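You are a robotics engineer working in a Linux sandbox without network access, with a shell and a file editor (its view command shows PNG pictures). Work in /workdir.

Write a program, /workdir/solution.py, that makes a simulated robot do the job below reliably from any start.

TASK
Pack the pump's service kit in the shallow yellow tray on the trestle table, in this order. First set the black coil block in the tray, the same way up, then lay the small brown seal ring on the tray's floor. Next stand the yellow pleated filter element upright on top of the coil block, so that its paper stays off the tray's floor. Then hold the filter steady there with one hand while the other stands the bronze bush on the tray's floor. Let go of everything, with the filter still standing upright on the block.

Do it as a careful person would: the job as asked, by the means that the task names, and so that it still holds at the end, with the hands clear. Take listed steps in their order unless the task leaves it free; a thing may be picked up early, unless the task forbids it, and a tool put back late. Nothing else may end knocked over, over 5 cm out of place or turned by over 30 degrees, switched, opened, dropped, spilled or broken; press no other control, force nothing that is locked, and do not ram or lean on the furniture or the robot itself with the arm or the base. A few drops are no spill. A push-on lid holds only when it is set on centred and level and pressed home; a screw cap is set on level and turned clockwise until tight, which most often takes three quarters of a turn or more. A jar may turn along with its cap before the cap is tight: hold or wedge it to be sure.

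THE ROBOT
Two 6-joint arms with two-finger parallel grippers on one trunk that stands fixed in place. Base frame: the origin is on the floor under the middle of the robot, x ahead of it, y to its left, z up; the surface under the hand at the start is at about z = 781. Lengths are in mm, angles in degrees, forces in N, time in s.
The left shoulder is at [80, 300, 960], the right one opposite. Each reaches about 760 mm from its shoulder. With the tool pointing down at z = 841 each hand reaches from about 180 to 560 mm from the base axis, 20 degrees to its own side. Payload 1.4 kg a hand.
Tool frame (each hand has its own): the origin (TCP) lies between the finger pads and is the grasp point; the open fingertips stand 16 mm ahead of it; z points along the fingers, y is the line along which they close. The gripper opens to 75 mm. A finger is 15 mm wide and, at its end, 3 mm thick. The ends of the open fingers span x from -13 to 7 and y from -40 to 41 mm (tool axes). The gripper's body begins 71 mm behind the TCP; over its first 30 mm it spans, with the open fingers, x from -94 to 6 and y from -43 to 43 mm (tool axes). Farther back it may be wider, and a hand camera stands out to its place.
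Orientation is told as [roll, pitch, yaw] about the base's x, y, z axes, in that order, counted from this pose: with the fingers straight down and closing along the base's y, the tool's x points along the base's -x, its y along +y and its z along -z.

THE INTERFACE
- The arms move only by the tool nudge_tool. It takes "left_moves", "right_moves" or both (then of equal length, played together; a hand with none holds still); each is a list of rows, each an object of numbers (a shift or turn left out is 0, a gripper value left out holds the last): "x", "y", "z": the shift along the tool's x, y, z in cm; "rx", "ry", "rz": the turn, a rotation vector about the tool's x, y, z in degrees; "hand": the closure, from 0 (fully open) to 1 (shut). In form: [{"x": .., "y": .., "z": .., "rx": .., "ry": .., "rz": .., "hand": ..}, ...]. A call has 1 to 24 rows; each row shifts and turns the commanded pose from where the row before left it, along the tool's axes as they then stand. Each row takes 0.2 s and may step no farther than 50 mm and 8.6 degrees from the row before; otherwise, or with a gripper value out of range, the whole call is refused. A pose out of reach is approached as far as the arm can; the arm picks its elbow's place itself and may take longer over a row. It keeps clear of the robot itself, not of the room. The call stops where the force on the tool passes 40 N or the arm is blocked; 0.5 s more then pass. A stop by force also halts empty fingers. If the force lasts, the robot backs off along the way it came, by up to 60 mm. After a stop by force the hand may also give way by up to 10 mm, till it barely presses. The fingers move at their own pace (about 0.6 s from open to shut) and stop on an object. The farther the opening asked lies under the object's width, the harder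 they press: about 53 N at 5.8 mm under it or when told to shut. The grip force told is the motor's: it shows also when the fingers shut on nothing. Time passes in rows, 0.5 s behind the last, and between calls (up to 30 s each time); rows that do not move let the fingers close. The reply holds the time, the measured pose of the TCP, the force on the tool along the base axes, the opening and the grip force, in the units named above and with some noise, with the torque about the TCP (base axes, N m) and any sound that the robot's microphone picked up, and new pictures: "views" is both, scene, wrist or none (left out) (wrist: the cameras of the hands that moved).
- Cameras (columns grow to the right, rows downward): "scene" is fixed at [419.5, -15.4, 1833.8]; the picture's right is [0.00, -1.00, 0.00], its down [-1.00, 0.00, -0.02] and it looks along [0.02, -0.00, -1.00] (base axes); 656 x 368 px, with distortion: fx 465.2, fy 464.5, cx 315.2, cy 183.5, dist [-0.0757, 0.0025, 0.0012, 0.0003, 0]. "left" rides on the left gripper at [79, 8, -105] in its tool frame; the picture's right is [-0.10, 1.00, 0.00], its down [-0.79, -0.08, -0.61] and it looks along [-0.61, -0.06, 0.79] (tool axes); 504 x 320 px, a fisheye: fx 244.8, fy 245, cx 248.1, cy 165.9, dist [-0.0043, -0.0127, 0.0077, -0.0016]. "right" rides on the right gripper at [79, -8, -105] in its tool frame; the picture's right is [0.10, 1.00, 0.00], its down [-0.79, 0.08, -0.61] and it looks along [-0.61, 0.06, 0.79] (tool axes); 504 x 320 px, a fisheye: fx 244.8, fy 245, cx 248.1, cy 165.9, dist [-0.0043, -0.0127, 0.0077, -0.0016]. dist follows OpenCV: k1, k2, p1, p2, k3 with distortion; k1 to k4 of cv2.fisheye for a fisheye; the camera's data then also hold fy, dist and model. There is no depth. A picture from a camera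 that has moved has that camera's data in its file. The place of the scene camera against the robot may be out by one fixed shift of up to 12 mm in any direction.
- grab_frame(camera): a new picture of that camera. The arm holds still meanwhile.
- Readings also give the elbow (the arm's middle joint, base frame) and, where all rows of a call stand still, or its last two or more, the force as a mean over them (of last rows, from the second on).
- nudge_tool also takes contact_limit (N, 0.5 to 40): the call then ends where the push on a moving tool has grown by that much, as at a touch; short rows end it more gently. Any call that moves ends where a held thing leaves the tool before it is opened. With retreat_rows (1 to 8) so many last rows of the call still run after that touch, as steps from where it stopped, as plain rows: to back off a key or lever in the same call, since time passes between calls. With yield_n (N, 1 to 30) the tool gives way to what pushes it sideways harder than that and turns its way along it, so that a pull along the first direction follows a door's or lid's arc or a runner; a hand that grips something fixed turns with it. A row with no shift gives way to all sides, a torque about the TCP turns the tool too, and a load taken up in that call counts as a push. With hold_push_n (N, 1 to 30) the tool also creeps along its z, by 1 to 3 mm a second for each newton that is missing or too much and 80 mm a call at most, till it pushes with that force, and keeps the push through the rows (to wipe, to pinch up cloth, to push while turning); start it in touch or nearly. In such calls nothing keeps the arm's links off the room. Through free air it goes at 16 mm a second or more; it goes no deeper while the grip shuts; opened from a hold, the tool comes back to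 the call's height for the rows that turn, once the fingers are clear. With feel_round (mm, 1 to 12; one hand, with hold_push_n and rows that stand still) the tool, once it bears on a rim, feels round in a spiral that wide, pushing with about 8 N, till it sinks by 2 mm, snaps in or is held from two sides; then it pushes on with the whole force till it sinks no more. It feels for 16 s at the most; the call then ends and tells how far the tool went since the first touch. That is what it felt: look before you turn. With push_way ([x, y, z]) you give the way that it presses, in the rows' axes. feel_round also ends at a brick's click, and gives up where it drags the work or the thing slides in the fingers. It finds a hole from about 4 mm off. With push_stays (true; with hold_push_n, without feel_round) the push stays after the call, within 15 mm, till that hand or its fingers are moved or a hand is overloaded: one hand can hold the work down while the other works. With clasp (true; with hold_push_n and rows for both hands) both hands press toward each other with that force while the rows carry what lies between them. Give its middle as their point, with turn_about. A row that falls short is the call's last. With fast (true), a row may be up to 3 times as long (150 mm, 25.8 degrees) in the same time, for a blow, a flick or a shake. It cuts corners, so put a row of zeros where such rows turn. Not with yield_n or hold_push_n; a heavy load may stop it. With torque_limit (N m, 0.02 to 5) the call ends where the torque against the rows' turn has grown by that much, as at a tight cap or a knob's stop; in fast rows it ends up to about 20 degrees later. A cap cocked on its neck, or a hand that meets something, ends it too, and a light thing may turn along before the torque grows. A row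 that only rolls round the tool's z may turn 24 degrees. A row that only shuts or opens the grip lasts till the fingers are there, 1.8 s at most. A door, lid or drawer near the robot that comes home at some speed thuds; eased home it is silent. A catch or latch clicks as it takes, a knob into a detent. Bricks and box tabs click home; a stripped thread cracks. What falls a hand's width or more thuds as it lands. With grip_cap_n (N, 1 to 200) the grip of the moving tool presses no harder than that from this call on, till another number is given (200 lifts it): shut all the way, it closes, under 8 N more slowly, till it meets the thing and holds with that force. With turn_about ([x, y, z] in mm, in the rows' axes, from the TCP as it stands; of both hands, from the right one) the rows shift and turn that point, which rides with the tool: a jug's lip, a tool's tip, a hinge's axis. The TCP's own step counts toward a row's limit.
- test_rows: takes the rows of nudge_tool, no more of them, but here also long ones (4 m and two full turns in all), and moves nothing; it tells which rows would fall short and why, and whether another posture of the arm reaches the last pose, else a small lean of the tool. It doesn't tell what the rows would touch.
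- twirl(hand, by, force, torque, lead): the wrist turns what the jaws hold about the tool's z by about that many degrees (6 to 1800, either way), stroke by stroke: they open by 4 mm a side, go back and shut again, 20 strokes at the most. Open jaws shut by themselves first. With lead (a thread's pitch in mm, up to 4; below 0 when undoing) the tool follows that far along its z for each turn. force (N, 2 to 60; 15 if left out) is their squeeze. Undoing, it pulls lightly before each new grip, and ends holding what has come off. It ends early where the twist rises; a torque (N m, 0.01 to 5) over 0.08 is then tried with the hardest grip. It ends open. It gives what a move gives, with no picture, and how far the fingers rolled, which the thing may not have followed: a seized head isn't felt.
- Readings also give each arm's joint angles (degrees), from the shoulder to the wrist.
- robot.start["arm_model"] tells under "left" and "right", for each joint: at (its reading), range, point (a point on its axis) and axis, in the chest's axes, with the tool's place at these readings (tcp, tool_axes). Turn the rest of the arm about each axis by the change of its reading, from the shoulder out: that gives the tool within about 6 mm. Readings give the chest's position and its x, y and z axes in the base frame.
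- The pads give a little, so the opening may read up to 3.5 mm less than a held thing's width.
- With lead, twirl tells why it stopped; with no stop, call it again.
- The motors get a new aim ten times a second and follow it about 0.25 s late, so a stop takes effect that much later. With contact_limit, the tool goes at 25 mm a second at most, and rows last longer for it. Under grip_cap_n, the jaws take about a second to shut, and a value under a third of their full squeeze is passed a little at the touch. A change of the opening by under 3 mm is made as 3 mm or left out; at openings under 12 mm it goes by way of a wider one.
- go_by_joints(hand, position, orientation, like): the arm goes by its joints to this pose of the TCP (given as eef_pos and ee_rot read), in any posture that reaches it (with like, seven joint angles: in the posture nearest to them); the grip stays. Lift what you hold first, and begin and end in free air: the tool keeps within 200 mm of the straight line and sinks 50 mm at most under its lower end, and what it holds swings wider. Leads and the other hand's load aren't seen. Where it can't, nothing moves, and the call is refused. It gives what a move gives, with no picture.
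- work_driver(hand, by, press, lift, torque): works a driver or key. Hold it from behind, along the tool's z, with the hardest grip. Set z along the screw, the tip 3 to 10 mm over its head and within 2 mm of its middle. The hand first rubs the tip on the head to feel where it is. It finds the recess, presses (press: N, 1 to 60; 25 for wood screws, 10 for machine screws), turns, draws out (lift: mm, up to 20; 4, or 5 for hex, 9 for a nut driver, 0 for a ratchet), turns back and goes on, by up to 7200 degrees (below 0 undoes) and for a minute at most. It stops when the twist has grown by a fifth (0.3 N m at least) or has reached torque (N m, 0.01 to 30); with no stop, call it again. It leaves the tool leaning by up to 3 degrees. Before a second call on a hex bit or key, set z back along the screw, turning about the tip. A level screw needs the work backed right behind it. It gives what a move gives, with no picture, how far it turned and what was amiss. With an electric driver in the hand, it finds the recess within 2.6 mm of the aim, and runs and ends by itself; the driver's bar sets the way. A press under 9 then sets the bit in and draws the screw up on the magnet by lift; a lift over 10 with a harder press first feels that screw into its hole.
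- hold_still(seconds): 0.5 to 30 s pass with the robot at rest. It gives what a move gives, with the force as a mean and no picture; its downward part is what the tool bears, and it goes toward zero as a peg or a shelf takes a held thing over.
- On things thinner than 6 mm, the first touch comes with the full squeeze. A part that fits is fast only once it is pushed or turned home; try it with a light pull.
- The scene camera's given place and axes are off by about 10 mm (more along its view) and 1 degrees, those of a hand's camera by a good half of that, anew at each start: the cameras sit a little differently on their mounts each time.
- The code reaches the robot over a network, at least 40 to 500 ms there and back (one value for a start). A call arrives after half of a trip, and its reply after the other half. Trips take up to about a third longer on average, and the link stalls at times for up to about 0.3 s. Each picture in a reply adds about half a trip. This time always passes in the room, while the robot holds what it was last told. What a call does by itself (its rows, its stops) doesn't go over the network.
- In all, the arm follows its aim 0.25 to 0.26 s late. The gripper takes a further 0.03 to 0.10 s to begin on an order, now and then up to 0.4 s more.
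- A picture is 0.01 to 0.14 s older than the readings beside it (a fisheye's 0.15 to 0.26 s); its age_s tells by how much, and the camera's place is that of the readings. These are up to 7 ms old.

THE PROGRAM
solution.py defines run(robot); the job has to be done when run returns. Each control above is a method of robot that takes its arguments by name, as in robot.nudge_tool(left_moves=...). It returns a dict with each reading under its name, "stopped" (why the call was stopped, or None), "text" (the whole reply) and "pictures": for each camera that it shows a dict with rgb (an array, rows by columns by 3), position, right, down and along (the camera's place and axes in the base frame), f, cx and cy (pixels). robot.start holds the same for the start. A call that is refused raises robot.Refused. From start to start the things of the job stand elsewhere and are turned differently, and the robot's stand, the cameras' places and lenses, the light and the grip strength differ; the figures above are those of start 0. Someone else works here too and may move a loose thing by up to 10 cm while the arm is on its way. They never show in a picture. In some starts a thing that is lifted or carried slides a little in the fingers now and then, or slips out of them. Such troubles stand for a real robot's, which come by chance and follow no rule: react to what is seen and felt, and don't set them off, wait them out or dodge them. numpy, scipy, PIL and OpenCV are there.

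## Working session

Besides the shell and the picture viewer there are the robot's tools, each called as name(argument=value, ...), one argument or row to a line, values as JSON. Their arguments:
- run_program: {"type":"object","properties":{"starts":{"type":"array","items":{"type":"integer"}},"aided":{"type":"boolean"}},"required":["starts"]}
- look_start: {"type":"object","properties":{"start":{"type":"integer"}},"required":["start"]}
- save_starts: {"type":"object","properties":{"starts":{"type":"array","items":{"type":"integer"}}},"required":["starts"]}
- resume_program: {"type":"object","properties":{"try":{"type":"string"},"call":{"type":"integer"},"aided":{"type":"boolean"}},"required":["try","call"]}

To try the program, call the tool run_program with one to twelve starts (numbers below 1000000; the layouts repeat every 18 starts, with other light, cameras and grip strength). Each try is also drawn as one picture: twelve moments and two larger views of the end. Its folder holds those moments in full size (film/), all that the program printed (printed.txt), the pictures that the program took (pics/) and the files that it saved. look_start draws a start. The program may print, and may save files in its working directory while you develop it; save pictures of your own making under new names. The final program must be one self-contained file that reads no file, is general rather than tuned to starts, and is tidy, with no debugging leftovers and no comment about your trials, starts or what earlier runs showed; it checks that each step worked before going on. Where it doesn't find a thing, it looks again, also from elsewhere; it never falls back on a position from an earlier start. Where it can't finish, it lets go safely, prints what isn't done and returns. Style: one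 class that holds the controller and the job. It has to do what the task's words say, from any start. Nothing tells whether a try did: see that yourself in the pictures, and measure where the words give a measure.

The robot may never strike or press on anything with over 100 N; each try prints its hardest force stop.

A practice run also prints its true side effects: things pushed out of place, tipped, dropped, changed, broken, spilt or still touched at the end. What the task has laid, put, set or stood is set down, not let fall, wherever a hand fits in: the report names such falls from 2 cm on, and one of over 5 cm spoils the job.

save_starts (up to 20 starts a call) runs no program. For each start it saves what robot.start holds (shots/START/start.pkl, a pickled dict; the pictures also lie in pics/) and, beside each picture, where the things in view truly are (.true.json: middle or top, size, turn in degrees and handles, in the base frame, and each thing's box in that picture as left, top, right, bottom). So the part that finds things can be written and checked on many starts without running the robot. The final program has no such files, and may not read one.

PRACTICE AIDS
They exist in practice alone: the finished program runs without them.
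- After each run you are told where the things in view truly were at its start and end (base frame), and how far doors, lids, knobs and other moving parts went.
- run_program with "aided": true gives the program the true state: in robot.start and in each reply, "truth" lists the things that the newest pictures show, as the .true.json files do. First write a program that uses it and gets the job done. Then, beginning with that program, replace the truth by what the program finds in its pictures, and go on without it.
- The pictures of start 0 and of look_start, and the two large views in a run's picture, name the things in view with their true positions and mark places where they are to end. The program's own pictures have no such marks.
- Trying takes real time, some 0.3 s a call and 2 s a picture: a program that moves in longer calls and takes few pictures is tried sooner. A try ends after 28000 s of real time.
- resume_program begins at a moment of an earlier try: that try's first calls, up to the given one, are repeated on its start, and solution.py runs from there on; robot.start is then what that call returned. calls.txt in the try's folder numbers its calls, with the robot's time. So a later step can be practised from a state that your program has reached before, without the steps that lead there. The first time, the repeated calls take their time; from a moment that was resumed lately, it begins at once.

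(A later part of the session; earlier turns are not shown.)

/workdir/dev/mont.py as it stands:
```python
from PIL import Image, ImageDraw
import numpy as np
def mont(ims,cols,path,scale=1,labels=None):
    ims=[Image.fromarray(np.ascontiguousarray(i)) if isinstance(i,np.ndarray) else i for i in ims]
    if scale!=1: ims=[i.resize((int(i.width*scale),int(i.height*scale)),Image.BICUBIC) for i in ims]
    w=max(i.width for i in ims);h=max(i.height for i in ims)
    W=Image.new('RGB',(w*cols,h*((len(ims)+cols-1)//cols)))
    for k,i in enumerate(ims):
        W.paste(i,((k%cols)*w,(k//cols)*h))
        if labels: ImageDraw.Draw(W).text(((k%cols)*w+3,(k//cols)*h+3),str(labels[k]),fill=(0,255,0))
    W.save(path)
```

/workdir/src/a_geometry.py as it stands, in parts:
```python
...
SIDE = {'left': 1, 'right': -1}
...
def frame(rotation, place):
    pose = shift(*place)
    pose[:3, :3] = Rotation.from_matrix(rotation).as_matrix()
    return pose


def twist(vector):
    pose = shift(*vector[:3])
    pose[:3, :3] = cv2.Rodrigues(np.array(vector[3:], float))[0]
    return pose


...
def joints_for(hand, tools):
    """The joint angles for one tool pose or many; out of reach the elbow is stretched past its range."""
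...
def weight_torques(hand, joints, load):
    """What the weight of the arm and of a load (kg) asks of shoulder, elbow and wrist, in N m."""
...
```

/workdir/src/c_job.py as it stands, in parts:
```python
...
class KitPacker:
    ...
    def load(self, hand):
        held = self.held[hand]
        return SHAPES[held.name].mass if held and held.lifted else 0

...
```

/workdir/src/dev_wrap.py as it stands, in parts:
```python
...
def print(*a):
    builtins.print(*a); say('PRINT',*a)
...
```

View /workdir/runs/005_start7/film.png

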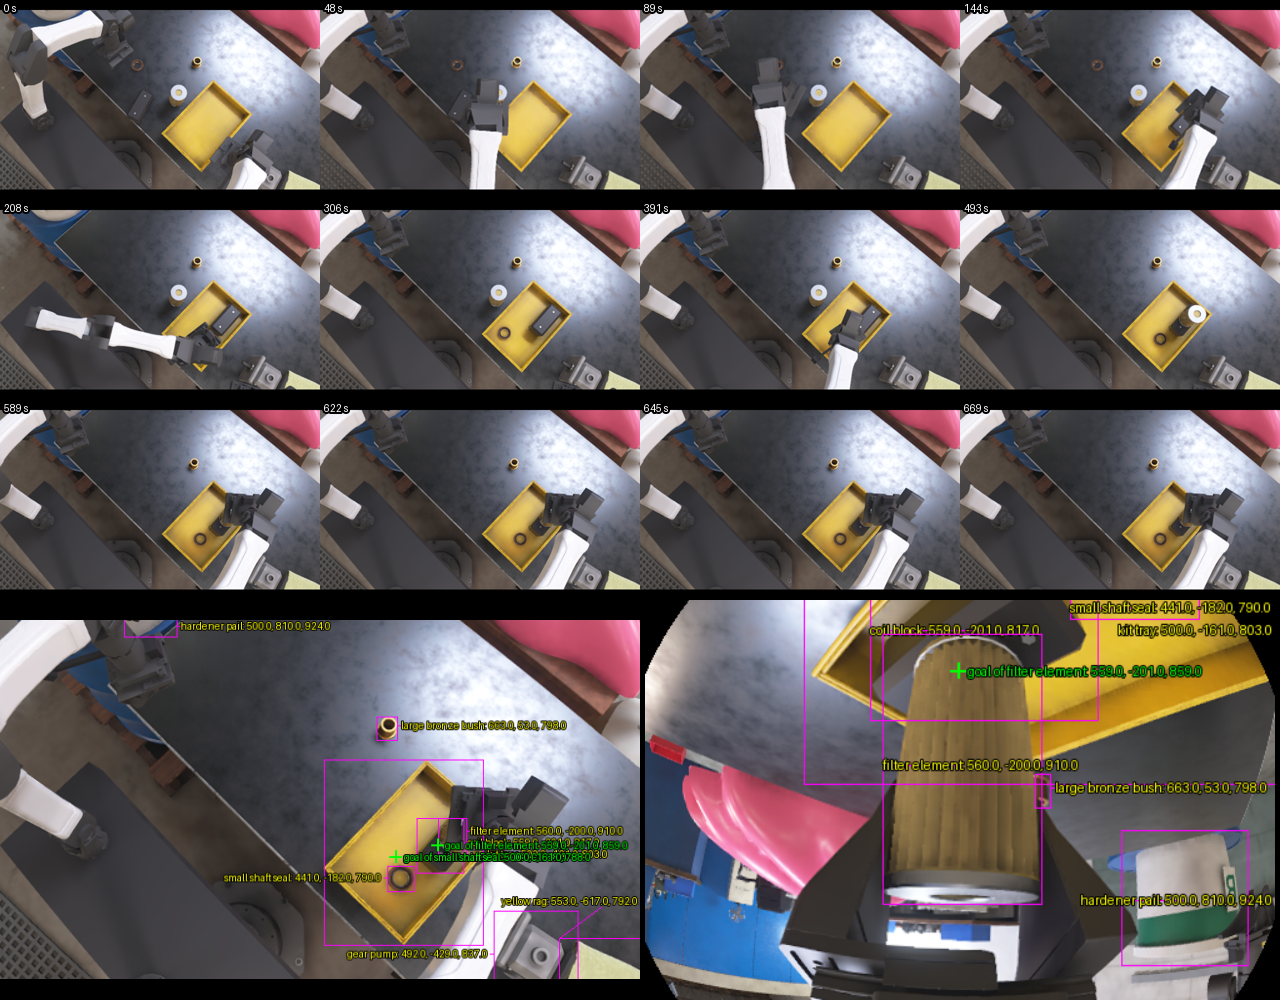

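```bash
cd /workdir/runs/005_start7; sed 's/TEXT \["[a-z]* joints allow[^]]*\]"\]//' out.txt | cut -c1-200 | sed -n 231,420p
```

```text
    #147 t355 r 18 rows [ 418.9 -150.6  979.2] F [-5.9 -1.8 -2.7] op 66.0 0.0   
    #148 t357 r 7 rows [ 420.  -146.   873.7] F [0.6 0.  1.7] op 66.0 0.1   
    #149 t358 r 3 rows [ 418.5 -145.6  869.8] F [-1.1 -0.4  1.7] op 66.0 0.0   
    #150 look right want ['seal']: tray 0.87, coil 0.87, seal 0.80, filt 0.67, bush 0.57  (1.6s)
        seal ring [ 419.6 -121.7  785.1]  err[ 5.6 -2.7  0.1]
    #151 t362 r 5 rows [ 415.6 -135.1  837.9] F [ 0.6 -0.6  1.7] op 66.0 0.1   
    #152 look right want ['seal']: tray 0.86, coil 0.83, seal 0.80, bush 0.54  (1.9s)
        seal ring [ 419.6 -121.8  785.2]  err[ 5.6 -2.8  0.2]
    #153 t367 r 7 rows [ 412.3 -121.6  805.1] F [-0.6 -1.1  2.2] op 66.0 0.2   
    #154 t369 r 3 rows [ 412.6 -122.   804.6] F [1.4 0.4 1.3] op 66.0 0.1   
    #155 t370 r 3 rows [ 411.9 -122.9  803.4] F [2.  0.8 1. ] op 66.0 0.0   
    #156 t372 r 3 rows [ 412.2 -123.4  803.2] F [ 0.3 -0.2  0.1] op 66.0 0.1   
    #157 t373 r 3 rows [ 412.3 -123.4  803.3] F [-2.8 -1.  -0.8] op 66.0 0.1   
    #158 t376 r 4 rows [ 412.5 -123.6  803.5] F [ 0.  -0.3  0.1] op 42.8 6.6 {'grip_cap_n': 10}  
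  gripped at [399.7  25.8 802.   75.6  19.7] TCP in part [-4.4 -0.  16.8]
      TRUTH moved seal ring [414.0, -119.0, 790.0] -> [410.0, -121.0, 808.0] tilt 1
    #159 t378 r 6 rows [ 409.  -125.7  821.4] F [ 1.   0.1 -3. ] op 40.2 8.8   
      in hand: change [-0.5  0.1  0.3] [0.  3.5 0. ] err[ 5.3 -3.2  0.5] TILT 1 tilt 3.8
    #160 look right want []: tray 0.82, coil 0.79, filt 0.62, bush 0.57  (0.8s)
SET DOWN right
      TRUTH moved seal ring [410.0, -121.0, 808.0] -> [410.0, -121.0, 853.0] tilt 0
    #161 t382 r 5 rows [ 408.9 -125.5  867.2] F [-0.   0.2 -3.2] op 40.2 9.0   
      TRUTH moved seal ring [410.0, -121.0, 853.0] -> [441.0, -176.0, 858.0] tilt 4
    #162 t388 r 24 rows [ 435.4 -175.1  870.2] F [-6.2 -1.6 -1.7] op 40.2 9.3   
    #163 t389 r 2 rows [ 435.6 -175.   870.4] F [-2.6 -1.  -1.1] op 40.2 8.7   
      TRUTH moved seal ring [441.0, -176.0, 858.0] -> [443.0, -177.0, 821.0] tilt 4
    #164 t390 r 4 rows [ 437.1 -175.6  833. ] F [-0.3  0.5  2. ] op 40.2 9.3   
    #165 look scene want []: tray 0.89, filt 0.82, coil 0.72, bush 0.62  (1.3s)
      in hand: change [-0.3  0.1 -0.2] [0.  1.7 0. ] err[ 5.2 -3.3  0.9] TILT 4 tilt 1.2
    #166 look right want []: tray 0.85, filt 0.68, coil 0.64, bush 0.43  (1.6s)
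      TRUTH moved seal ring [442.0, -177.0, 821.0] -> [439.0, -181.0, 808.0] tilt 5
    #167 t396 r 4 rows [ 433.3 -179.4  819.8] F [0.6 0.6 1.8] op 40.2 9.4   
      TRUTH moved seal ring [439.0, -181.0, 808.0] -> [441.0, -181.0, 797.0] tilt 5
    #168 t398 r 3 rows [ 435.  -178.4  808.5] F [0.4 0.2 1.4] op 40.2 9.1   
    #169 t399 r 3 rows [ 434.9 -179.   807.5] F [1.1 0.3 1.9] op 40.2 9.5   
    #170 t401 r 3 rows [ 434.5 -178.6  807.4] F [1.5 0.  0.4] op 40.2 8.8   
    #171 t403 r 5 rows [ 434.  -178.2  802.9] F [-1.3 -0.4  3.5] op 40.2 8.8   
    #172 t404 r 3 rows [ 434.5 -178.3  801.4] F [-1.  -0.6  5.1] op 40.2 9.3   
  down at [397.8  17.3 801.3 -30.1  25.2] part [ 444.9 -183.   785. ] in tray [59.5 20.3  4.3]
LET GO right
    #173 t406 r 3 rows [ 435.6 -177.4  801.7] F [-0.9 -0.4  3.5] op 67.2 0.2   
    #174 t408 r 8 rows [ 403.8 -171.7  852.6] F [ 2.8  0.4 -1.7] op 67.2 0.1   
    #175 look right want ['seal']: tray 0.87, seal 0.84, filt 0.73, coil 0.68, bush 0.50  (2.0s)
        seal ring [ 445.8 -183.5  785. ]  err[ 4.8 -1.5  0. ]
    #176 t414 r 8 rows [ 402.8 -172.1  971.2] F [-0.6 -0.6 -2.4] op 67.2 0.1   
    #177 t418 r 20 rows [ 330.3 -404.   977.1] F [ 5.2 -1.   2.2] op 67.2 0.0   
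    #178 look scene want ['tray', 'coil', 'seal', 'filt', 'bush']: tray 0.90, filt 0.85, seal 0.77, coil 0.75, bush 0.62  (2.2s)
        tray [ 504.2 -162.6  780.8]  err[ 4.2 -0.6  0.7] yaw-0.0
        filter element [501.   -1.7 781.6]  err[ 6.  -1.7  0.8]
        coil block [ 563.1 -204.   785.5]  err[ 4.1 -3.   1. ] yaw-1.1
        bush [684.3  46.9 780.6]  err[ 7.3 -2.1 -0.1]
        seal ring [ 445.5 -183.7  785.1]  err[ 4.5 -1.7  0.1]
PLAN filter element right  (0.3s)
GRASP right filter element
    #179 t423 r 3 rows [ 330.1 -403.9  977. ] F [ 3.2 -0.6  1.3] op 75.0 0.0   
    #180 t428 r 22 rows [460.9 -21.1 982. ] F [-3.7 -2.5 -1.5] op 75.0 0.0   
    #181 t430 r 5 rows [467.4 -16.9 933.9] F [1.  1.  2.2] op 75.0 0.1   
    #182 t432 r 3 rows [466.1 -17.9 928.7] F [-0.5 -0.3  1.1] op 75.0 0.1   
    #183 look right want ['filt']: tray 0.86, filt 0.84, coil 0.74, bush 0.58  (2.8s)
        filter element [501.   -1.7 781.6]  err[ 6.  -1.7  0.8]
    #184 t437 r 5 rows [474.9 -12.  896. ] F [-4.2 -2.3 -0.5] op 75.0 0.1   
    #185 t438 r 3 rows [481.6  -8.2 901.1] F [-6.1 -3.4 -0.6] op 75.0 0.0   
    #186 t440 r 3 rows [482.5  -8.  900.1] F [3.2 2.5 1.6] op 75.0 0.0   
    #187 t442 r 3 rows [479.9  -9.  897.5] F [-0.5 -0.2  0.7] op 75.0 0.1   
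    #188 t443 r 3 rows [479.6  -9.8 897.6] F [-4.  -2.1 -1.5] op 75.0 0.2   
    #189 look right want ['filt']: tray 0.86, filt 0.78, coil 0.65, bush 0.55  (2.6s)
        filter element [501.1  -1.8 781.6]  err[ 6.1 -1.8  0.8]
    #190 t448 r 3 rows [480.3  -9.2 898.3] F [-0.1  0.  -0.4] op 75.0 0.0   
    #191 t450 r 7 rows [493.   -0.5 873.3] F [-6.1 -3.9 -0.3] op 75.0 0.0   
    #192 t451 r 3 rows [495.8   1.2 870.6] F [-3.1 -1.3  0.7] op 75.0 0.2   
    #193 t453 r 3 rows [495.9   1.1 870.5] F [-0.9 -0.3  0.9] op 75.0 0.1   
    #194 t454 r 3 rows [496.3   1.6 870.1] F [1.1 0.7 1.1] op 75.0 0.1   
    #195 t456 r 3 rows [496.1   1.6 870. ] F [1.4 1.3 1.3] op 75.0 0.1   
    #196 t458 r 4 rows [494.3   0.8 868.9] F [-1.8 -0.9  0.5] op 58.5 22.1 {'grip_cap_n': 25}  
  gripped at [532.   34.1 865.9  -0.2  29.9] TCP in part [-0.4  0.  84.4]
      TRUTH moved filter element [495.0, 0.0, 841.0] -> [489.0, -4.0, 841.0] tilt 0
    #197 t461 r 6 rows [492.3  -0.9 882.6] F [-1.3 -0.7 -0.8] op 57.8 21.6   
      in hand: change [ -2.7  -0.  -13.6] [-0.2 -1.3  0. ] err[ 5.5 -1.7  0.8] tilt 0.1
    #198 look right want []: tray 0.85, bush 0.53, coil 0.49  (1.0s)
SET DOWN right
      TRUTH moved filter element [489.0, -4.0, 841.0] -> [488.0, -4.0, 940.0] tilt 1
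    #199 t465 r 7 rows [491.4  -2.8 981.3] F [-7.  -4.6 -3.9] op 57.8 22.6   
      TRUTH moved filter element [488.0, -4.0, 940.0] -> [557.0, -201.0, 925.0] tilt 2
    #200 t468 r 12 rows [ 563.6 -200.7  965.2] F [8.8 1.8 1.3] op 57.8 21.7   
      TRUTH moved filter element [557.0, -201.0, 925.0] -> [558.0, -200.0, 933.0] tilt 1
    #201 t470 r 3 rows [ 563.3 -200.3  973.5] F [ 4.   0.7 -1.1] op 57.8 21.9   
    #202 look scene want []: tray 0.88, seal 0.82, bush 0.64, coil 0.59  (0.8s)
      in hand: change [ 0.4 -0.1 -0.2] [0.  0.1 0. ] err[ 4.4 -3.6  0.7] TILT 1 tilt 0.6
    #203 look right want []: tray 0.85, coil 0.78, bush 0.65  (0.7s)
    #204 t474 r 3 rows [ 564.  -200.3  971.8] F [4.9 1.7 0.1] op 57.8 21.9   
      TRUTH moved filter element [559.0, -199.0, 931.0] -> [558.0, -200.0, 916.0] tilt 0
    #205 t476 r 4 rows [ 563.3 -200.7  957. ] F [9.3 2.3 0.7] op 57.8 21.1   
      TRUTH moved filter element [558.0, -200.0, 916.0] -> [559.0, -200.0, 910.0] tilt 1
    #206 t477 r 5 rows [ 564.1 -201.4  951.4] F [7.7 1.5 1.1] op 57.8 21.7   
    #207 t479 r 3 rows [ 563.9 -201.3  951.2] F [8.2 1.6 2.3] op 57.8 21.5   
  down at [516.4  10.8 949.4   0.2  29.3] part [ 564.6 -203.6  851.3] in tray [-60.4  40.6  70.4]
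LET GO right
    #208 t481 r 3 rows [ 566.3 -201.1  952.5] F [6.6 1.4 1.4] op 74.8 0.1   
    #209 t483 r 8 rows [ 532.7 -207.6 1008.7] F [-0.5  0.5 -2.9] op 74.8 0.0   
    #210 look right want ['filt']: tray 0.85, filt 0.84, coil 0.74, bush 0.62  (1.1s)
        filter element [ 564.6 -203.7  850. ]  err[ 5.6 -3.7  0.3]
    #211 t486 r 3 rows [ 531.1 -208.  1041.3] F [-7.6 -1.  -4.3] op 74.8 0.1   
    #212 t491 r 17 rows [ 332.4 -407.5 1025.9] F [ 3.5 -0.9  1.9] op 74.8 0.1   
    #213 t492 r 5 rows [ 323.9 -407.7  975.5] F [ 0.8 -1.   2.1] op 74.8 0.1   
    #214 look scene want ['tray', 'coil', 'seal', 'filt', 'bush']: tray 0.90, filt 0.79, seal 0.77, bush 0.64, coil 0.58  (1.8s)
        tray [ 504.3 -163.1  780.9]  err[ 4.3 -1.1  0.8] yaw-0.1
        filter element [ 564.8 -203.4  850. ]  err[ 5.8 -3.4  0.2]
        coil block [ 563.2 -204.3  785.4]  err[ 4.2 -3.3  0.9] yaw-1.2
        bush [684.5  46.2 780.6]  err[ 7.5 -2.8 -0.2]
        seal ring [ 445.3 -183.7  785.1]  err[ 4.3 -1.7  0.1]
PLAN bush left  (6.2s)
GRASP right filter element
    #215 t503 r 4 rows [ 322.9 -407.  1012. ] F [-5.   1.3 -3. ] op 74.8 0.0   
    #216 t507 r 16 rows [ 530.8 -227.1 1017.7] F [-7.9 -0.5 -3.9] op 74.8 0.0   
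    #217 t508 r 3 rows [ 538.6 -223.7 1000.4] F [ 1.4 -0.1  2. ] op 74.8 0.0   
    #218 t510 r 3 rows [ 535.4 -223.7  988.6] F [ 8.2 -0.6  3.2] op 74.8 0.0   
    #219 t511 r 3 rows [ 534.2 -224.1  994.3] F [ 0.8 -0.2 -1.7] op 74.8 0.1   
    #220 t513 r 3 rows [ 533.9 -224.3  998.2] F [ 4.  -0.1  0.3] op 74.8 0.1   
    #221 look right want ['filt']: tray 0.87, filt 0.80, coil 0.80, bush 0.54  (1.2s)
        filter element [ 564.5 -202.9  850.1]  err[ 5.5 -2.9  0.4]
    #222 t516 r 5 rows [ 547.1 -213.3  981.7] F [-1.1 -0.8  1.5] op 74.8 0.0   
    #223 t518 r 4 rows [ 547.5 -212.2  966.2] F [-1.9 -0.5 -0. ] op 74.8 0.1   
    #224 t520 r 3 rows [ 547.4 -212.3  966.2] F [-1.  -0.3  0.1] op 74.8 0.0   
    #225 t521 r 3 rows [ 547.3 -211.2  966.3] F [4.  0.  2.1] op 74.8 0.1   
    #226 t522 r 3 rows [ 547.3 -211.4  966.3] F [ 0.3 -0.2 -0.1] op 74.8 0.1   
    #227 look right want ['filt']: tray 0.88, coil 0.80, filt 0.74, bush 0.46  (1.3s)
        filter element [ 564.3 -202.5  850.2]  err[ 5.3 -2.5  0.4]
    #228 t527 r 7 rows [ 558.3 -202.   944. ] F [-1.8 -0.9  1.1] op 74.8 0.0   
    #229 t528 r 3 rows [ 559.9 -199.4  936.6] F [-4.3 -1.2  0.7] op 74.8 0.1   
    #230 t530 r 3 rows [ 559.9 -199.4  936.6] F [-5.  -0.7 -1.4] op 74.8 0.1   
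    #231 t531 r 3 rows [ 558.8 -199.9  936. ] F [-4.5 -0.8 -1.1] op 74.8 0.0   
    #232 t533 r 3 rows [ 559.1 -200.3  936.7] F [-0.3  0.2  0.3] op 74.8 0.0   
    #233 t535 r 4 rows [ 560.4 -199.4  937.4] F [-6.2 -0.8 -0.5] op 57.8 21.3 {'grip_cap_n': 25}  
  gripped at [514.5  11.  934.8  30.1  29.9] TCP in part [ 0.9  0.  84.6]
GRASP left bush
    #234 t538 l 3 rows [321.1 408.3 972. ] F [-0.2 -0.1 -0. ] op 53.8 0.1   
    #235 t544 l 24 rows [617.5  70.8 982.2] F [-9.5  3.7 -2.6] op 53.8 0.1   
    #236 t546 l 8 rows [625.6  66.9 871.5] F [0.7 0.  2.2] op 53.8 0.0   
    #237 t548 l 3 rows [620.2  69.2 861.3] F [0.1 0.3 0.8] op 53.8 0.1   
    #238 t549 l 3 rows [619.   69.1 860.9] F [-0.5 -0.1 -0.9] op 53.8 0.2   
    #239 t551 l 3 rows [618.3  69.5 861.5] F [-1.6  1.  -1.2] op 53.8 0.0   
    #240 t552 l 3 rows [619.2  68.2 863.2] F [ 1.8 -0.5 -0.8] op 53.8 0.0   
    #241 look left want ['bush']: tray 0.75, bush 0.67, filt 0.65, coil 0.46  (1.5s)
        bush [684.9  45.8 780.5]  err[ 7.9 -3.2 -0.3]
    #242 t556 l 3 rows [621.2  68.1 864.9] F [ 5.1 -1.8 -1.3] op 53.8 0.1   
    #243 t557 l 3 rows [621.1  68.7 865.6] F [ 6.4 -2.5 -0.8] op 53.8 0.0   
    #244 t559 l 5 rows [644.4  58.9 857.5] F [-8.5  3.4  0.5] op 53.8 0.0   
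    #245 t561 l 4 rows [645.9  58.3 844.5] F [-8.8  3.7  0.8] op 53.8 0.2   
    #246 look left want ['bush']: tray 0.72, bush 0.67, filt 0.63, coil 0.46  (1.9s)
        bush [684.9  46.  780.4]  err[ 7.9 -3.  -0.3]
    #247 t566 l 7 rows [670.7  49.  823.2] F [-10.    3.7   1.1] op 53.8 0.1   
    #248 t567 l 3 rows [670.8  49.3 822. ] F [-9.3  3.4  1.3] op 53.8 0.1   
    #249 t570 l 4 rows [671.2  48.8 822.6] F [-0.  -0.   1.1] op 35.2 31.6 {'grip_cap_n': 35}  
  gripped at [667.8 -22.1 814.5  -0.2  50. ] TCP in part [-6.7  0.  34.1]
      TRUTH moved bush [677.0, 48.0, 798.0] -> [670.0, 51.0, 799.0] tilt 3
    #250 t572 l 6 rows [665.8  51.3 824.6] F [-3.8  1.2 -2.7] op 35.2 31.4   
      in hand: change [ 1.2 -0.4  0.5] [ 0.2  0.7 -0. ] err[ 9.1 -3.2  0.3] TILT 3 tilt 3.3
    #251 look left want []: coil 0.65, tray 0.44  (0.5s)
SET DOWN left
      TRUTH moved bush [670.0, 51.0, 799.0] -> [663.0, 53.0, 798.0] tilt 0
    #252 t576 l 10 rows [656.4  54.5 904.1] F [-6.   2.4 -1.1] op 5.2 0.1  STOP stopped in row 4 (left hand): the held thing left the tool; the commanded pose is now the measured one TEXT ["left joint
PRINT Trying again: the bush has left the fingers.
    #253 t578 l 3 rows [656.5  56.1 905.6] F [ 0.3 -0.3 -0.1] op 74.5 0.1   
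    #254 t580 l 5 rows [632.3  65.6 922.3] F [ 8.2 -3.6  0.8] op 74.5 0.1   
    #255 t582 l 5 rows [632.   65.5 985.6] F [-4.2  1.7 -2. ] op 74.5 0.1   
    #256 t587 l 24 rows [326.6 409.8 975. ] F [2.1 0.3 0.9] op 74.5 0.0   
    #257 t588 l 1 rows [326.6 409.8 975. ] F [3.  0.2 1.2] op 74.5 0.1   
    #258 look scene want ['tray', 'coil', 'seal', 'filt', 'bush']: tray 0.89, seal 0.82, coil 0.61, filt 0.54, bush 0.71  (2.8s)
        tray [ 504.7 -163.5  780.9]  err[ 4.7 -2.5  0.8] yaw-0.1
        filter element [ 564.2 -202.5  850.3]  err[ 4.2 -2.5  0.6]
        coil block [ 563.4 -204.5  785.3]  err[ 4.4 -3.5  0.8] yaw-1.2
        seal ring [ 445.6 -183.9  785.2]  err[ 4.6 -1.9  0.2]
        bush [ 441.5 -181.1  785. ] NEW err[-221.5 -234.1    4.2]
PLAN bush left  (3.2s)
GRASP left bush
    #259 t597 l 3 rows [324.6 410.6 974.9] F [ 1.1 -0.4 -0.2] op 51.5 0.1   
PRINT Trying again: the left arm finds no clear way.
    #260 look scene want ['tray', 'coil', 'seal', 'filt', 'bush']: tray 0.89, seal 0.82, bush 0.71, coil 0.62, filt 0.53  (2.9s)
        tray [ 504.7 -163.4  780.9]  err[ 4.7 -2.4  0.8] yaw-0.1
        filter element [ 564.3 -202.5  850.3]  err[ 4.3 -2.5  0.6]
        coil block [ 563.5 -204.5  785.3]  err[ 4.5 -3.5  0.8] yaw-1.2
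        seal ring [ 445.4 -183.9  785.2]  err[ 4.4 -1.9  0.2]
        bush [ 441.6 -180.8  785. ]  err[-221.4 -233.8    4.3]
PLAN bush left  (4.2s)
GRASP left bush
PRINT Trying again: the left arm finds no clear way.
    #261 look scene want ['tray', 'coil', 'seal', 'filt', 'bush']: tray 0.89, seal 0.81, bush 0.71, coil 0.61, filt 0.53  (2.9s)
        tray [ 504.7 -163.4  780.9]  err[ 4.7 -2.4  0.8] yaw-0.1
        filter element [ 564.4 -202.6  850.3]  err[ 4.4 -2.6  0.6]
        coil block [ 563.5 -204.5  785.3]  err[ 4.5 -3.5  0.8] yaw-1.1
```

```bash
cd /workdir/src; export OMP_NUM_THREADS=1; cat > t_fric.py <<'E'
import sys,pickle
exec(open('a_geometry.py').read())
np.set_printoptions(precision=2,suppress=True,linewidth=220)
def P(r,h): return frame(Rotation.from_euler('xyz',r[h+'_ee_rot'],degrees=True).as_matrix()@np.diag([-1,1,-1]),r[h+'_eef_pos'])
def series(run):
    log=pickle.load(open(run+'/log.pkl','rb'))
    cmd={h:P(log[0][2],h) for h in SIDE}; out=[]; last={h:joints_for(h,cmd[h]) for h in SIDE}
    for n,(name,kw,r) in enumerate(log):
        if name!='nudge_tool' or isinstance(r,str): continue
        h='left' if 'left_moves' in kw else 'right'; qs=[joints_for(h,cmd[h])]
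        for row in kw[h+'_moves']:
            v=np.array([row.get(k,0) for k in('x','y','z','rx','ry','rz')],float); cmd[h]=cmd[h]@twist(np.r_[v[:3]*10,np.radians(v[3:])]); qs.append(joints_for(h,cmd[h]))
        if r['stopped']: cmd[h]=P(r,h)
        q=joints_for(h,P(r,h))
        out.append(Record(n=n,h=h,q=q,qs=np.array(qs),dq=q-last[h],e=joints_for(h,cmd[h])-q,ec=cmd[h][:3,3]-P(r,h)[:3,3],r=r,kw=kw)); last[h]=q
    return out
if __name__=='__main__':
    for o in series(sys.argv[1]):
        if int(sys.argv[2])<=o.n<=int(sys.argv[3]): print(o.n,o.h[0],'cmd-meas',o.e,'moved',o.dq.round(1),o.ec.round(1),'tau',weight_torques(o.h,o.q,0).round(1))
E
python t_fric.py ../runs/005_start7 0 101
```

```text
1 l cmd-meas [ 0.26 -0.49 -0.65  0.25  0.4   0.17] moved [  0.1  -2.1 -17.2  20.1   0.4   0.2] [1.4 0.5 5.2] tau [ 7.1  4.2 -0. ]
2 l cmd-meas [ 0.03 -0.49  0.37 -0.23  0.15  0.07] moved [ 18.5 -17.7  20.1  -7.8   4.5  45.5] [-0.6 -0.5  0.6] tau [5.2 4.3 0.1]
3 r cmd-meas [-0.27 -0.72 -0.24  0.16 -0.2  -0.17] moved [  0.1  -1.9 -17.7  20.5  -0.1   0. ] [ 0.1 -1.1  4.9] tau [ 7.1  4.2 -0. ]
4 r cmd-meas [-0.31 -0.49  0.35 -0.44 -0.38 -0.34] moved [-18.4 -18.2  20.8  -7.8  -3.9 -45.5] [ 0.1 -0.7  0.6] tau [5.1 4.3 0.1]
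6 l cmd-meas [ 0.05 -0.43 -0.46  0.05  0.09  0.07] moved [-0.1 -0.2 -0.7  1.2 -0.1 -0.1] [1.4 0.5 3.9] tau [5.1 4.3 0.1]
7 l cmd-meas [-0.13  0.75 -0.7   0.37 -0.43 -0.08] moved [-42.8  16.2 -23.    1.1  -4.1 -45.7] [ 1.4 -0.3 -1.6] tau [7.1 4.4 0.2]
9 l cmd-meas [-0.13  0.91 -0.91  0.15 -0.42 -0.37] moved [-13.7   6.   -8.   -8.  -11.5 -38.9] [ 2.5 -2.  -2.1] tau [8.  4.6 0.4]
10 l cmd-meas [-0.13  0.21 -0.16 -0.15 -0.26 -0.18] moved [-0.1  0.2  3.4 -3.7 -0.3 -0.6] [ 0.8 -1.1 -0.6] tau [8.  4.6 0.4]
12 l cmd-meas [ 0.28  0.79 -0.82  0.6   0.69  0.4 ] moved [28.1 -1.8  2.4 -1.8 27.6 68.8] [ 1.1  0.3 -1.8] tau [7.9 4.6 0.5]
14 l cmd-meas [ 0.15 -0.49  0.06  0.48 -0.45  0.04] moved [ 29.6 -19.5  26.   11.6  -9.3  13. ] [-3.   1.1  2.3] tau [5.2 4.3 0.1]
15 l cmd-meas [ 0.09 -0.53  0.16  0.12 -0.61 -0.2 ] moved [ 0.1 -1.6  3.5 -2.3 -0.5 -0.2] [-2.   1.5  1.9] tau [5.  4.3 0.1]
16 r cmd-meas [-0.3  -0.33 -0.57  0.27 -0.46 -0.33] moved [-0.  -0.1 -0.7  1.   0.1 -0. ] [ 0.9 -0.7  3.9] tau [5.1 4.3 0.1]
17 r cmd-meas [ 0.04  0.3  -0.4   0.18  0.13  0.05] moved [ 56.7  16.6 -23.4   1.4   3.8  45.6] [ 0.7  0.5 -0.1] tau [7.1 4.4 0.2]
19 r cmd-meas [-0.25  0.41 -0.23 -0.13 -0.39 -0.26] moved [-14.2   7.4 -10.3  -6.8 -16.8 -32.9] [ 2.  -0.2 -1.6] tau [8.1 4.6 0.4]
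20 r cmd-meas [-0.16  0.01  0.66 -0.71 -0.27 -0.08] moved [-0.4  0.   2.7 -2.6 -0.7 -0.5] [ 0.9 -0.2 -2.8] tau [8.1 4.6 0.4]
22 r cmd-meas [ 0.16  0.74 -0.73  0.46  0.12  0.23] moved [28.  -1.6  2.2 -1.8 28.2 69.3] [-0.1  1.5 -2.1] tau [8.  4.6 0.5]
24 r cmd-meas [-0.27 -0.72  0.51  0.03 -0.03 -0.48] moved [-69.7 -21.2  28.   10.7 -16.4 -79.2] [-2.7 -0.7  1.2] tau [5.2 4.3 0.1]
25 r cmd-meas [-0.27 -0.72  0.51  0.03 -0.03 -0.48] moved [0. 0. 0. 0. 0. 0.] [-2.7 -0.7  1.2] tau [5.2 4.3 0.1]
26 r cmd-meas [-0.07 -0.89  0.93 -0.63 -0.07 -0.15] moved [-0.9 -0.3  2.6 -2.1 -0.4 -1.3] [-1.5  0.2  0.1] tau [5.2 4.3 0.1]
29 r cmd-meas [ 0.31  0.62 -0.79  0.58  0.42  0.27] moved [ 69.   29.8 -42.   -2.   14.4  80.1] [-0.8  1.3 -1.3] tau [8.7 4.5 0.4]
30 r cmd-meas [ 0.17  0.75 -1.04  0.81  0.55  0.45] moved [ 3.   1.9 -3.1  1.3  1.1  3. ] [ 0.2  0.4 -1.3] tau [8.9 4.5 0.4]
31 r cmd-meas [-0.06  0.12  0.36 -0.36  0.14  0.05] moved [ -0.    0.7  18.2 -17.7   0.3   0.7] [ 0.5 -0.8 -2.5] tau [9.  4.5 0.4]
33 r cmd-meas [-0.19  0.5   0.72 -0.59 -0.34 -0.16] moved [-1.   2.6  2.1 -5.9 -0.1 -0.9] [-0.7 -2.1 -7.2] tau [9.2 4.5 0.4]
34 r cmd-meas [-0.2   0.52  0.37 -0.17 -0.33 -0.09] moved [-0.1  0.3  0.8 -0.7 -0.5 -0.3] [-0.7 -2.2 -5.9] tau [9.2 4.5 0.4]
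36 r cmd-meas [-0.26  0.66  0.4  -0.45 -0.27  0.13] moved [-0.8  4.  -0.  -4.  -0.2 -0.9] [-0.  -2.2 -7. ] tau [9.5 4.4 0.4]
37 r cmd-meas [-0.18  0.72  0.27 -0.31 -0.    0.04] moved [-0.2  0.1  0.2 -0.4 -0.2  0.3] [-0.  -2.4 -7. ] tau [9.5 4.4 0.4]
38 r cmd-meas [-0.16  0.71  0.29 -0.23 -0.06  0.07] moved [-0.   0.  -0.  -0.1  0.1 -0. ] [-0.5 -2.5 -7. ] tau [9.5 4.4 0.4]
39 r cmd-meas [-0.14 -1.01 -1.88  2.78 -0.05  0.11] moved [-0.   0.1 -0.8  1.6 -0.  -0.1] [ 1.  -0.2 15.8] tau [9.5 4.4 0.4]
41 r cmd-meas [-0.06 -3.45 -2.1   0.76  0.31  0.17] moved [ -0.3   9.8 -47.8  42.4  -0.8  -0.2] [ 1.6 -0.1 37.2] tau [10.   4.2  0.3]
42 r cmd-meas [ 0.02 -4.96 -2.39 -1.02 -0.8  -0.11] moved [-41.7 -10.6  21.1 -14.4  -9.2 -24.3] [ 9.3  3.9 53. ] tau [9.5 4.5 0.3]
43 r cmd-meas [ 0.23 -3.61 -1.65 -3.48  0.18 -0.1 ] moved [  1.3   1.9  15.6 -21.9   1.5  -0.2] [25.1  6.2 44.1] tau [9.8 4.6 0.4]
46 r cmd-meas [ 0.21 -3.03 -2.27 -2.82  0.51 -0.18] moved [ 0.1  0.8  2.7 -4.3  0.3  0. ] [26.2  5.3 42.1] tau [9.9 4.6 0.5]
47 r cmd-meas [ 0.13 -3.03 -2.42 -2.26  0.41 -0.13] moved [ 0.1  0.2  0.2 -0.2  0.4 -0.1] [24.9  4.6 42.1] tau [9.9 4.6 0.5]
48 r cmd-meas [ 0.06 -3.02 -1.87 -2.85  0.09 -0.11] moved [-0.   0.8  0.9 -1.2  0.2  0. ] [25.6  5.  39.5] tau [9.9 4.6 0.4]
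49 r cmd-meas [ 0.05 -3.14 -1.12 -3.51 -0.14 -0.13] moved [-0.1  0.   0.  -0.1 -0.1  0. ] [24.9  5.4 37.2] tau [9.9 4.6 0.4]
50 r cmd-meas [-0.05 -3.28 -0.34 -4.19 -0.45 -0.13] moved [ 0.1  0.  -0.   0.   0.1 -0. ] [24.3  5.3 34.9] tau [9.9 4.6 0.4]
51 r cmd-meas [-0.01 -2.77 -0.72 -3.9  -0.45  0.21] moved [-0.1 -0.6  1.2 -1.  -0.3 -0.3] [24.   5.9 32.3] tau [9.9 4.6 0.5]
52 r cmd-meas [-0.04 -2.31 -1.11 -3.58 -0.63  0.3 ] moved [ 0.1  0.  -0.   0.   0.2  0.2] [23.8  6.2 29.9] tau [9.9 4.6 0.5]
53 r cmd-meas [ 0.01 -1.27 -0.68 -4.75 -0.67  0.45] moved [-0.1  0.1  0.  -0.  -0.1 -0. ] [24.7  7.  19.6] tau [9.9 4.6 0.5]
54 r cmd-meas [-0.01 -0.99 -0.59 -5.01 -0.66  0.53] moved [ 0.  -0.   0.2 -0.2 -0.  -0.1] [24.9  6.9 17. ] tau [9.9 4.6 0.5]
55 r cmd-meas [-0.01 -0.92 -0.37 -5.2  -0.68  0.54] moved [ 0.   0.2  0.  -0.3  0.  -0. ] [24.4  6.9 15.4] tau [9.9 4.6 0.5]
56 r cmd-meas [ 0.03 -0.77 -0.43 -0.49 -0.35  0.53] moved [-0.  -0.1  0.1 -4.7 -0.3  0. ] [ 5.3  2.7 10. ] tau [10.   4.7  0.6]
57 r cmd-meas [ 0.13 -1.37  0.35 -0.01 -0.23  0.22] moved [ 0.3 -9.8  3.   6.3  0.1  0.7] [-0.7  1.9  9.7] tau [9.2 4.8 0.6]
59 r cmd-meas [ 0.13  0.89 -0.92  0.8   0.33 -0.02] moved [  0.6  -0.1 -18.8  17.5   1.3  -0. ] [-0.   0.1 -3.4] tau [9.1 4.7 0.6]
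60 r cmd-meas [-0.05 -0.51  0.1   0.41  0.43 -0.05] moved [-29.3 -32.   47.3   9.   -7.9 -56.9] [-2.6 -0.7  2.2] tau [5.2 4.3 0.1]
62 l cmd-meas [ 0.2  -0.21 -0.18  0.19 -0.11 -0.07] moved [-0.1 -0.3  0.3 -0.1 -0.5 -0.1] [-0.5  1.1  1.7] tau [5.  4.3 0.1]
63 l cmd-meas [-0.1  -0.65  0.52 -0.6  -0.51 -0.04] moved [-27.3  -4.9  10.9 -40.8  -2.7 -46.7] [-0.   0.8  2.1] tau [5.1 5.  0.8]
64 l cmd-meas [-0.1   0.47  0.12  0.08 -0.44 -0.1 ] moved [ -0.3   9.4  19.3 -30.7  -0.4   0. ] [-1.8  0.8 -3.9] tau [5.5 4.2 0.8]
65 l cmd-meas [-0.2   0.35 -0.13  0.46 -0.38 -0.09] moved [-0.   0.9  0.1  0.3 -0.1 -0.2] [-1.6 -0.1 -2.5] tau [5.5 4.1 0.8]
67 l cmd-meas [-0.04 -0.65 -0.15  0.47 -0.04  0.21] moved [-0.  -0.2  0.1  0.7 -0.1 -0.1] [ 0.4 -0.1  4. ] tau [5.5 4.1 0.8]
68 l cmd-meas [ 0.04 -0.52 -0.09  0.27  0.16  0.15] moved [ 0.1 -1.1 -0.1  0.2  0.2  0.4] [ 0.5 -0.2  3.3] tau [5.4 4.2 0.8]
69 l cmd-meas [ 0.16  0.55 -0.71 -0.07  0.39  0.12] moved [-0.1  7.2 -2.  -5.3 -0.1 -0.1] [ 3.7 -0.4  0.3] tau [6.  4.  0.8]
70 l cmd-meas [ 0.07  0.56 -1.01  0.36  0.14 -0.  ] moved [ 0.2  1.1 -0.4 -0.7  0.5  0.1] [ 4.1 -0.5  0.9] tau [6.1 3.9 0.8]
72 l cmd-meas [ 0.05  0.44 -0.73  0.55 -0.04 -0.05] moved [ 0.1  0.1 -0.7  0.1  0.1  0. ] [ 1.9  0.2 -0.3] tau [6.2 4.  0.8]
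73 l cmd-meas [ 0.01  0.37 -0.53  0.48 -0.16 -0.11] moved [ 0.  -0.1  0.1  0.3 -0.1  0. ] [ 1.   0.3 -0.7] tau [6.2 3.9 0.8]
74 l cmd-meas [ 0.01  0.98 -0.57 -0.53 -0.2  -0.1 ] moved [-0.1  7.4 -3.6 -3.3 -0.1 -0.1] [ 3.3  0.1 -3. ] tau [6.8 3.7 0.8]
75 l cmd-meas [-0.03  1.55 -0.63 -1.5  -0.33 -0.2 ] moved [ 0.   0.1 -0.  -0.   0.1  0.1] [ 5.7 -0.2 -4.8] tau [6.8 3.7 0.8]
76 l cmd-meas [-0.03  2.08 -0.65 -2.43 -0.25  0.2 ] moved [-0.   0.1 -0.1 -0.  -0.2 -0.5] [ 7.7 -0.5 -6.6] tau [6.8 3.7 0.8]
77 l cmd-meas [-0.05  2.55 -0.67 -3.3  -0.2   0.43] moved [ 0.   0.1  0.  -0.1  0.   0.2] [ 9.7 -0.8 -8. ] tau [6.8 3.7 0.8]
78 l cmd-meas [ 0.11  2.93 -0.61 -4.13 -0.15  0.17] moved [-0.2  0.1 -0.1 -0.  -0.   0.5] [11.3 -0.3 -9.3] tau [6.8 3.7 0.8]
79 l cmd-meas [-0.13  1.68 -0.25 -0.61 -0.58 -0.03] moved [ 0.2  1.2 -0.4 -3.5  0.4  0.2] [-0.6  0.7 -9.7] tau [6.9 3.7 0.9]
80 l cmd-meas [-0.02 -0.54 -0.71  0.27 -0.36  0.02] moved [-0.1 -1.8 -0.9  4.5 -0.2 -0.1] [5.3 0.2 7.1] tau [6.9 3.9 0.8]
82 l cmd-meas [-0.1  -0.6  -0.74  0.17 -0.4  -0.18] moved [ -0.  -14.4 -16.4  31.1   0.1   0.1] [ 3.  -0.1  8.7] tau [6.3 4.9 0.8]
83 l cmd-meas [-0.09  1.39 -2.07  1.14 -0.84 -0.22] moved [-50.7  46.3 -69.9  21.7 -40.  -38.5] [ 1.4 -0.1 -2.6] tau [10.8  4.9  0.8]
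84 l cmd-meas [ 0.22  1.22 -1.57  0.38  0.23 -0.21] moved [ 1.7 10.4  3.5 -3.8  6.7 -4.3] [ 2.5 -0.9 -3.9] tau [11.3  4.8  0.6]
87 l cmd-meas [ 0.32  0.27 -0.28 -0.2   0.48 -0.21] moved [ 0.1  0.   1.2 -1.6  1.  -0.3] [ 2.4 -0.1 -1.1] tau [11.3  4.8  0.7]
88 l cmd-meas [ 0.43 -0.58 -0.48  0.48  0.67 -0.19] moved [-0.  -0.1  1.4 -1.2  0.1 -0. ] [3.1 0.  7.6] tau [11.3  4.8  0.7]
89 l cmd-meas [ 0.34 -0.63 -1.02  0.83  0.39 -0.18] moved [ 0.2 -0.8  0.3  0.4  0.5  0. ] [ 3.5 -0.8 11.1] tau [11.3  4.8  0.7]
90 l cmd-meas [ 0.24 -0.65 -1.41  0.44  0.06 -0.18] moved [ 0.  -0.  -0.2  0.7  0.  -0. ] [ 5.  -3.4 14.6] tau [11.3  4.8  0.6]
91 l cmd-meas [ 0.17 -0.32 -1.27  0.6  -0.26  0.02] moved [-0.  -0.4 -0.5 -0.6  0.  -0.2] [ 3.9 -1.4 10.3] tau [11.3  4.9  0.7]
92 l cmd-meas [ 0.12  0.6  -0.96  0.63 -0.51  0.01] moved [-0.  -0.   1.6 -2.3 -0.1  0.2] [ 2.3  1.6 -1.1] tau [11.3  4.9  0.7]
93 l cmd-meas [ 0.15  1.31 -1.43  1.04 -0.18  0.03] moved [-0.1  0.2  0.7 -0.4 -0.6 -0. ] [ 1.1  2.2 -6.5] tau [11.3  4.8  0.7]
94 l cmd-meas [ 0.06  1.56 -1.29  0.68 -0.15 -0.02] moved [ 0.1  0.5 -0.6  0.8  0.3  0.1] [ 0.3  1.6 -9.4] tau [11.3  4.8  0.7]
95 l cmd-meas [ 0.08  1.74 -1.03  0.29 -0.1  -0.06] moved [-0.1  0.1 -0.1  0.  -0.  -0. ] [  0.2   1.7 -12.2] tau [11.3  4.8  0.7]
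96 l cmd-meas [ 0.05  1.81 -0.61 -0.19 -0.03 -0.05] moved [ 0.   0.1 -0.2  0.1 -0.  -0.1] [ -0.3   1.6 -14.7] tau [11.3  4.8  0.7]
97 l cmd-meas [ 0.08  2.01  0.11 -0.7   0.28 -0.18] moved [-0.1  0.4  0.6 -1.5 -0.2  0.1] [ -1.8   2.8 -20.5] tau [11.3  4.8  0.7]
98 l cmd-meas [ 0.04  2.16  0.37 -0.95  0.31 -0.21] moved [ 0.   0.1  0.  -0.2 -0.   0. ] [ -2.6   3.  -23.2] tau [11.3  4.8  0.7]
99 l cmd-meas [ 0.11  2.57  0.02 -0.73  0.54 -0.19] moved [-0.1 -0.2  0.6 -0.7 -0.2 -0. ] [ -2.8   3.6 -26. ] tau [11.3  4.8  0.7]
100 l cmd-meas [ 0.08  2.42 -0.04 -0.96  1.12 -0.25] moved [ 0.   0.2  0.1  0.2 -0.6  0.1] [ -3.5   0.9 -24.1] tau [11.3  4.8  0.7]
101 l cmd-meas [-0.16 -0.5  -0.3   0.68  0.25 -0.26] moved [-3.8 -9.7 12.7  0.9 -1.  -4.2] [-1.9 -1.5  5.4] tau [10.7  4.7  0.6]
```

```bash
cd /workdir/runs/005_start7; python -c "
import sys; sys.path.insert(0,'/workdir/dev')
from mont import mont
from PIL import Image
f=['v040_right','v045_right','v081_left','v086_left','v102_left','v160_right','v198_right','v246_left','v251_left']
mont([Image.open(x+'.jpg') for x in f],3,'/workdir/m0.png',0.62,f)"
```

```text
(no output)
```

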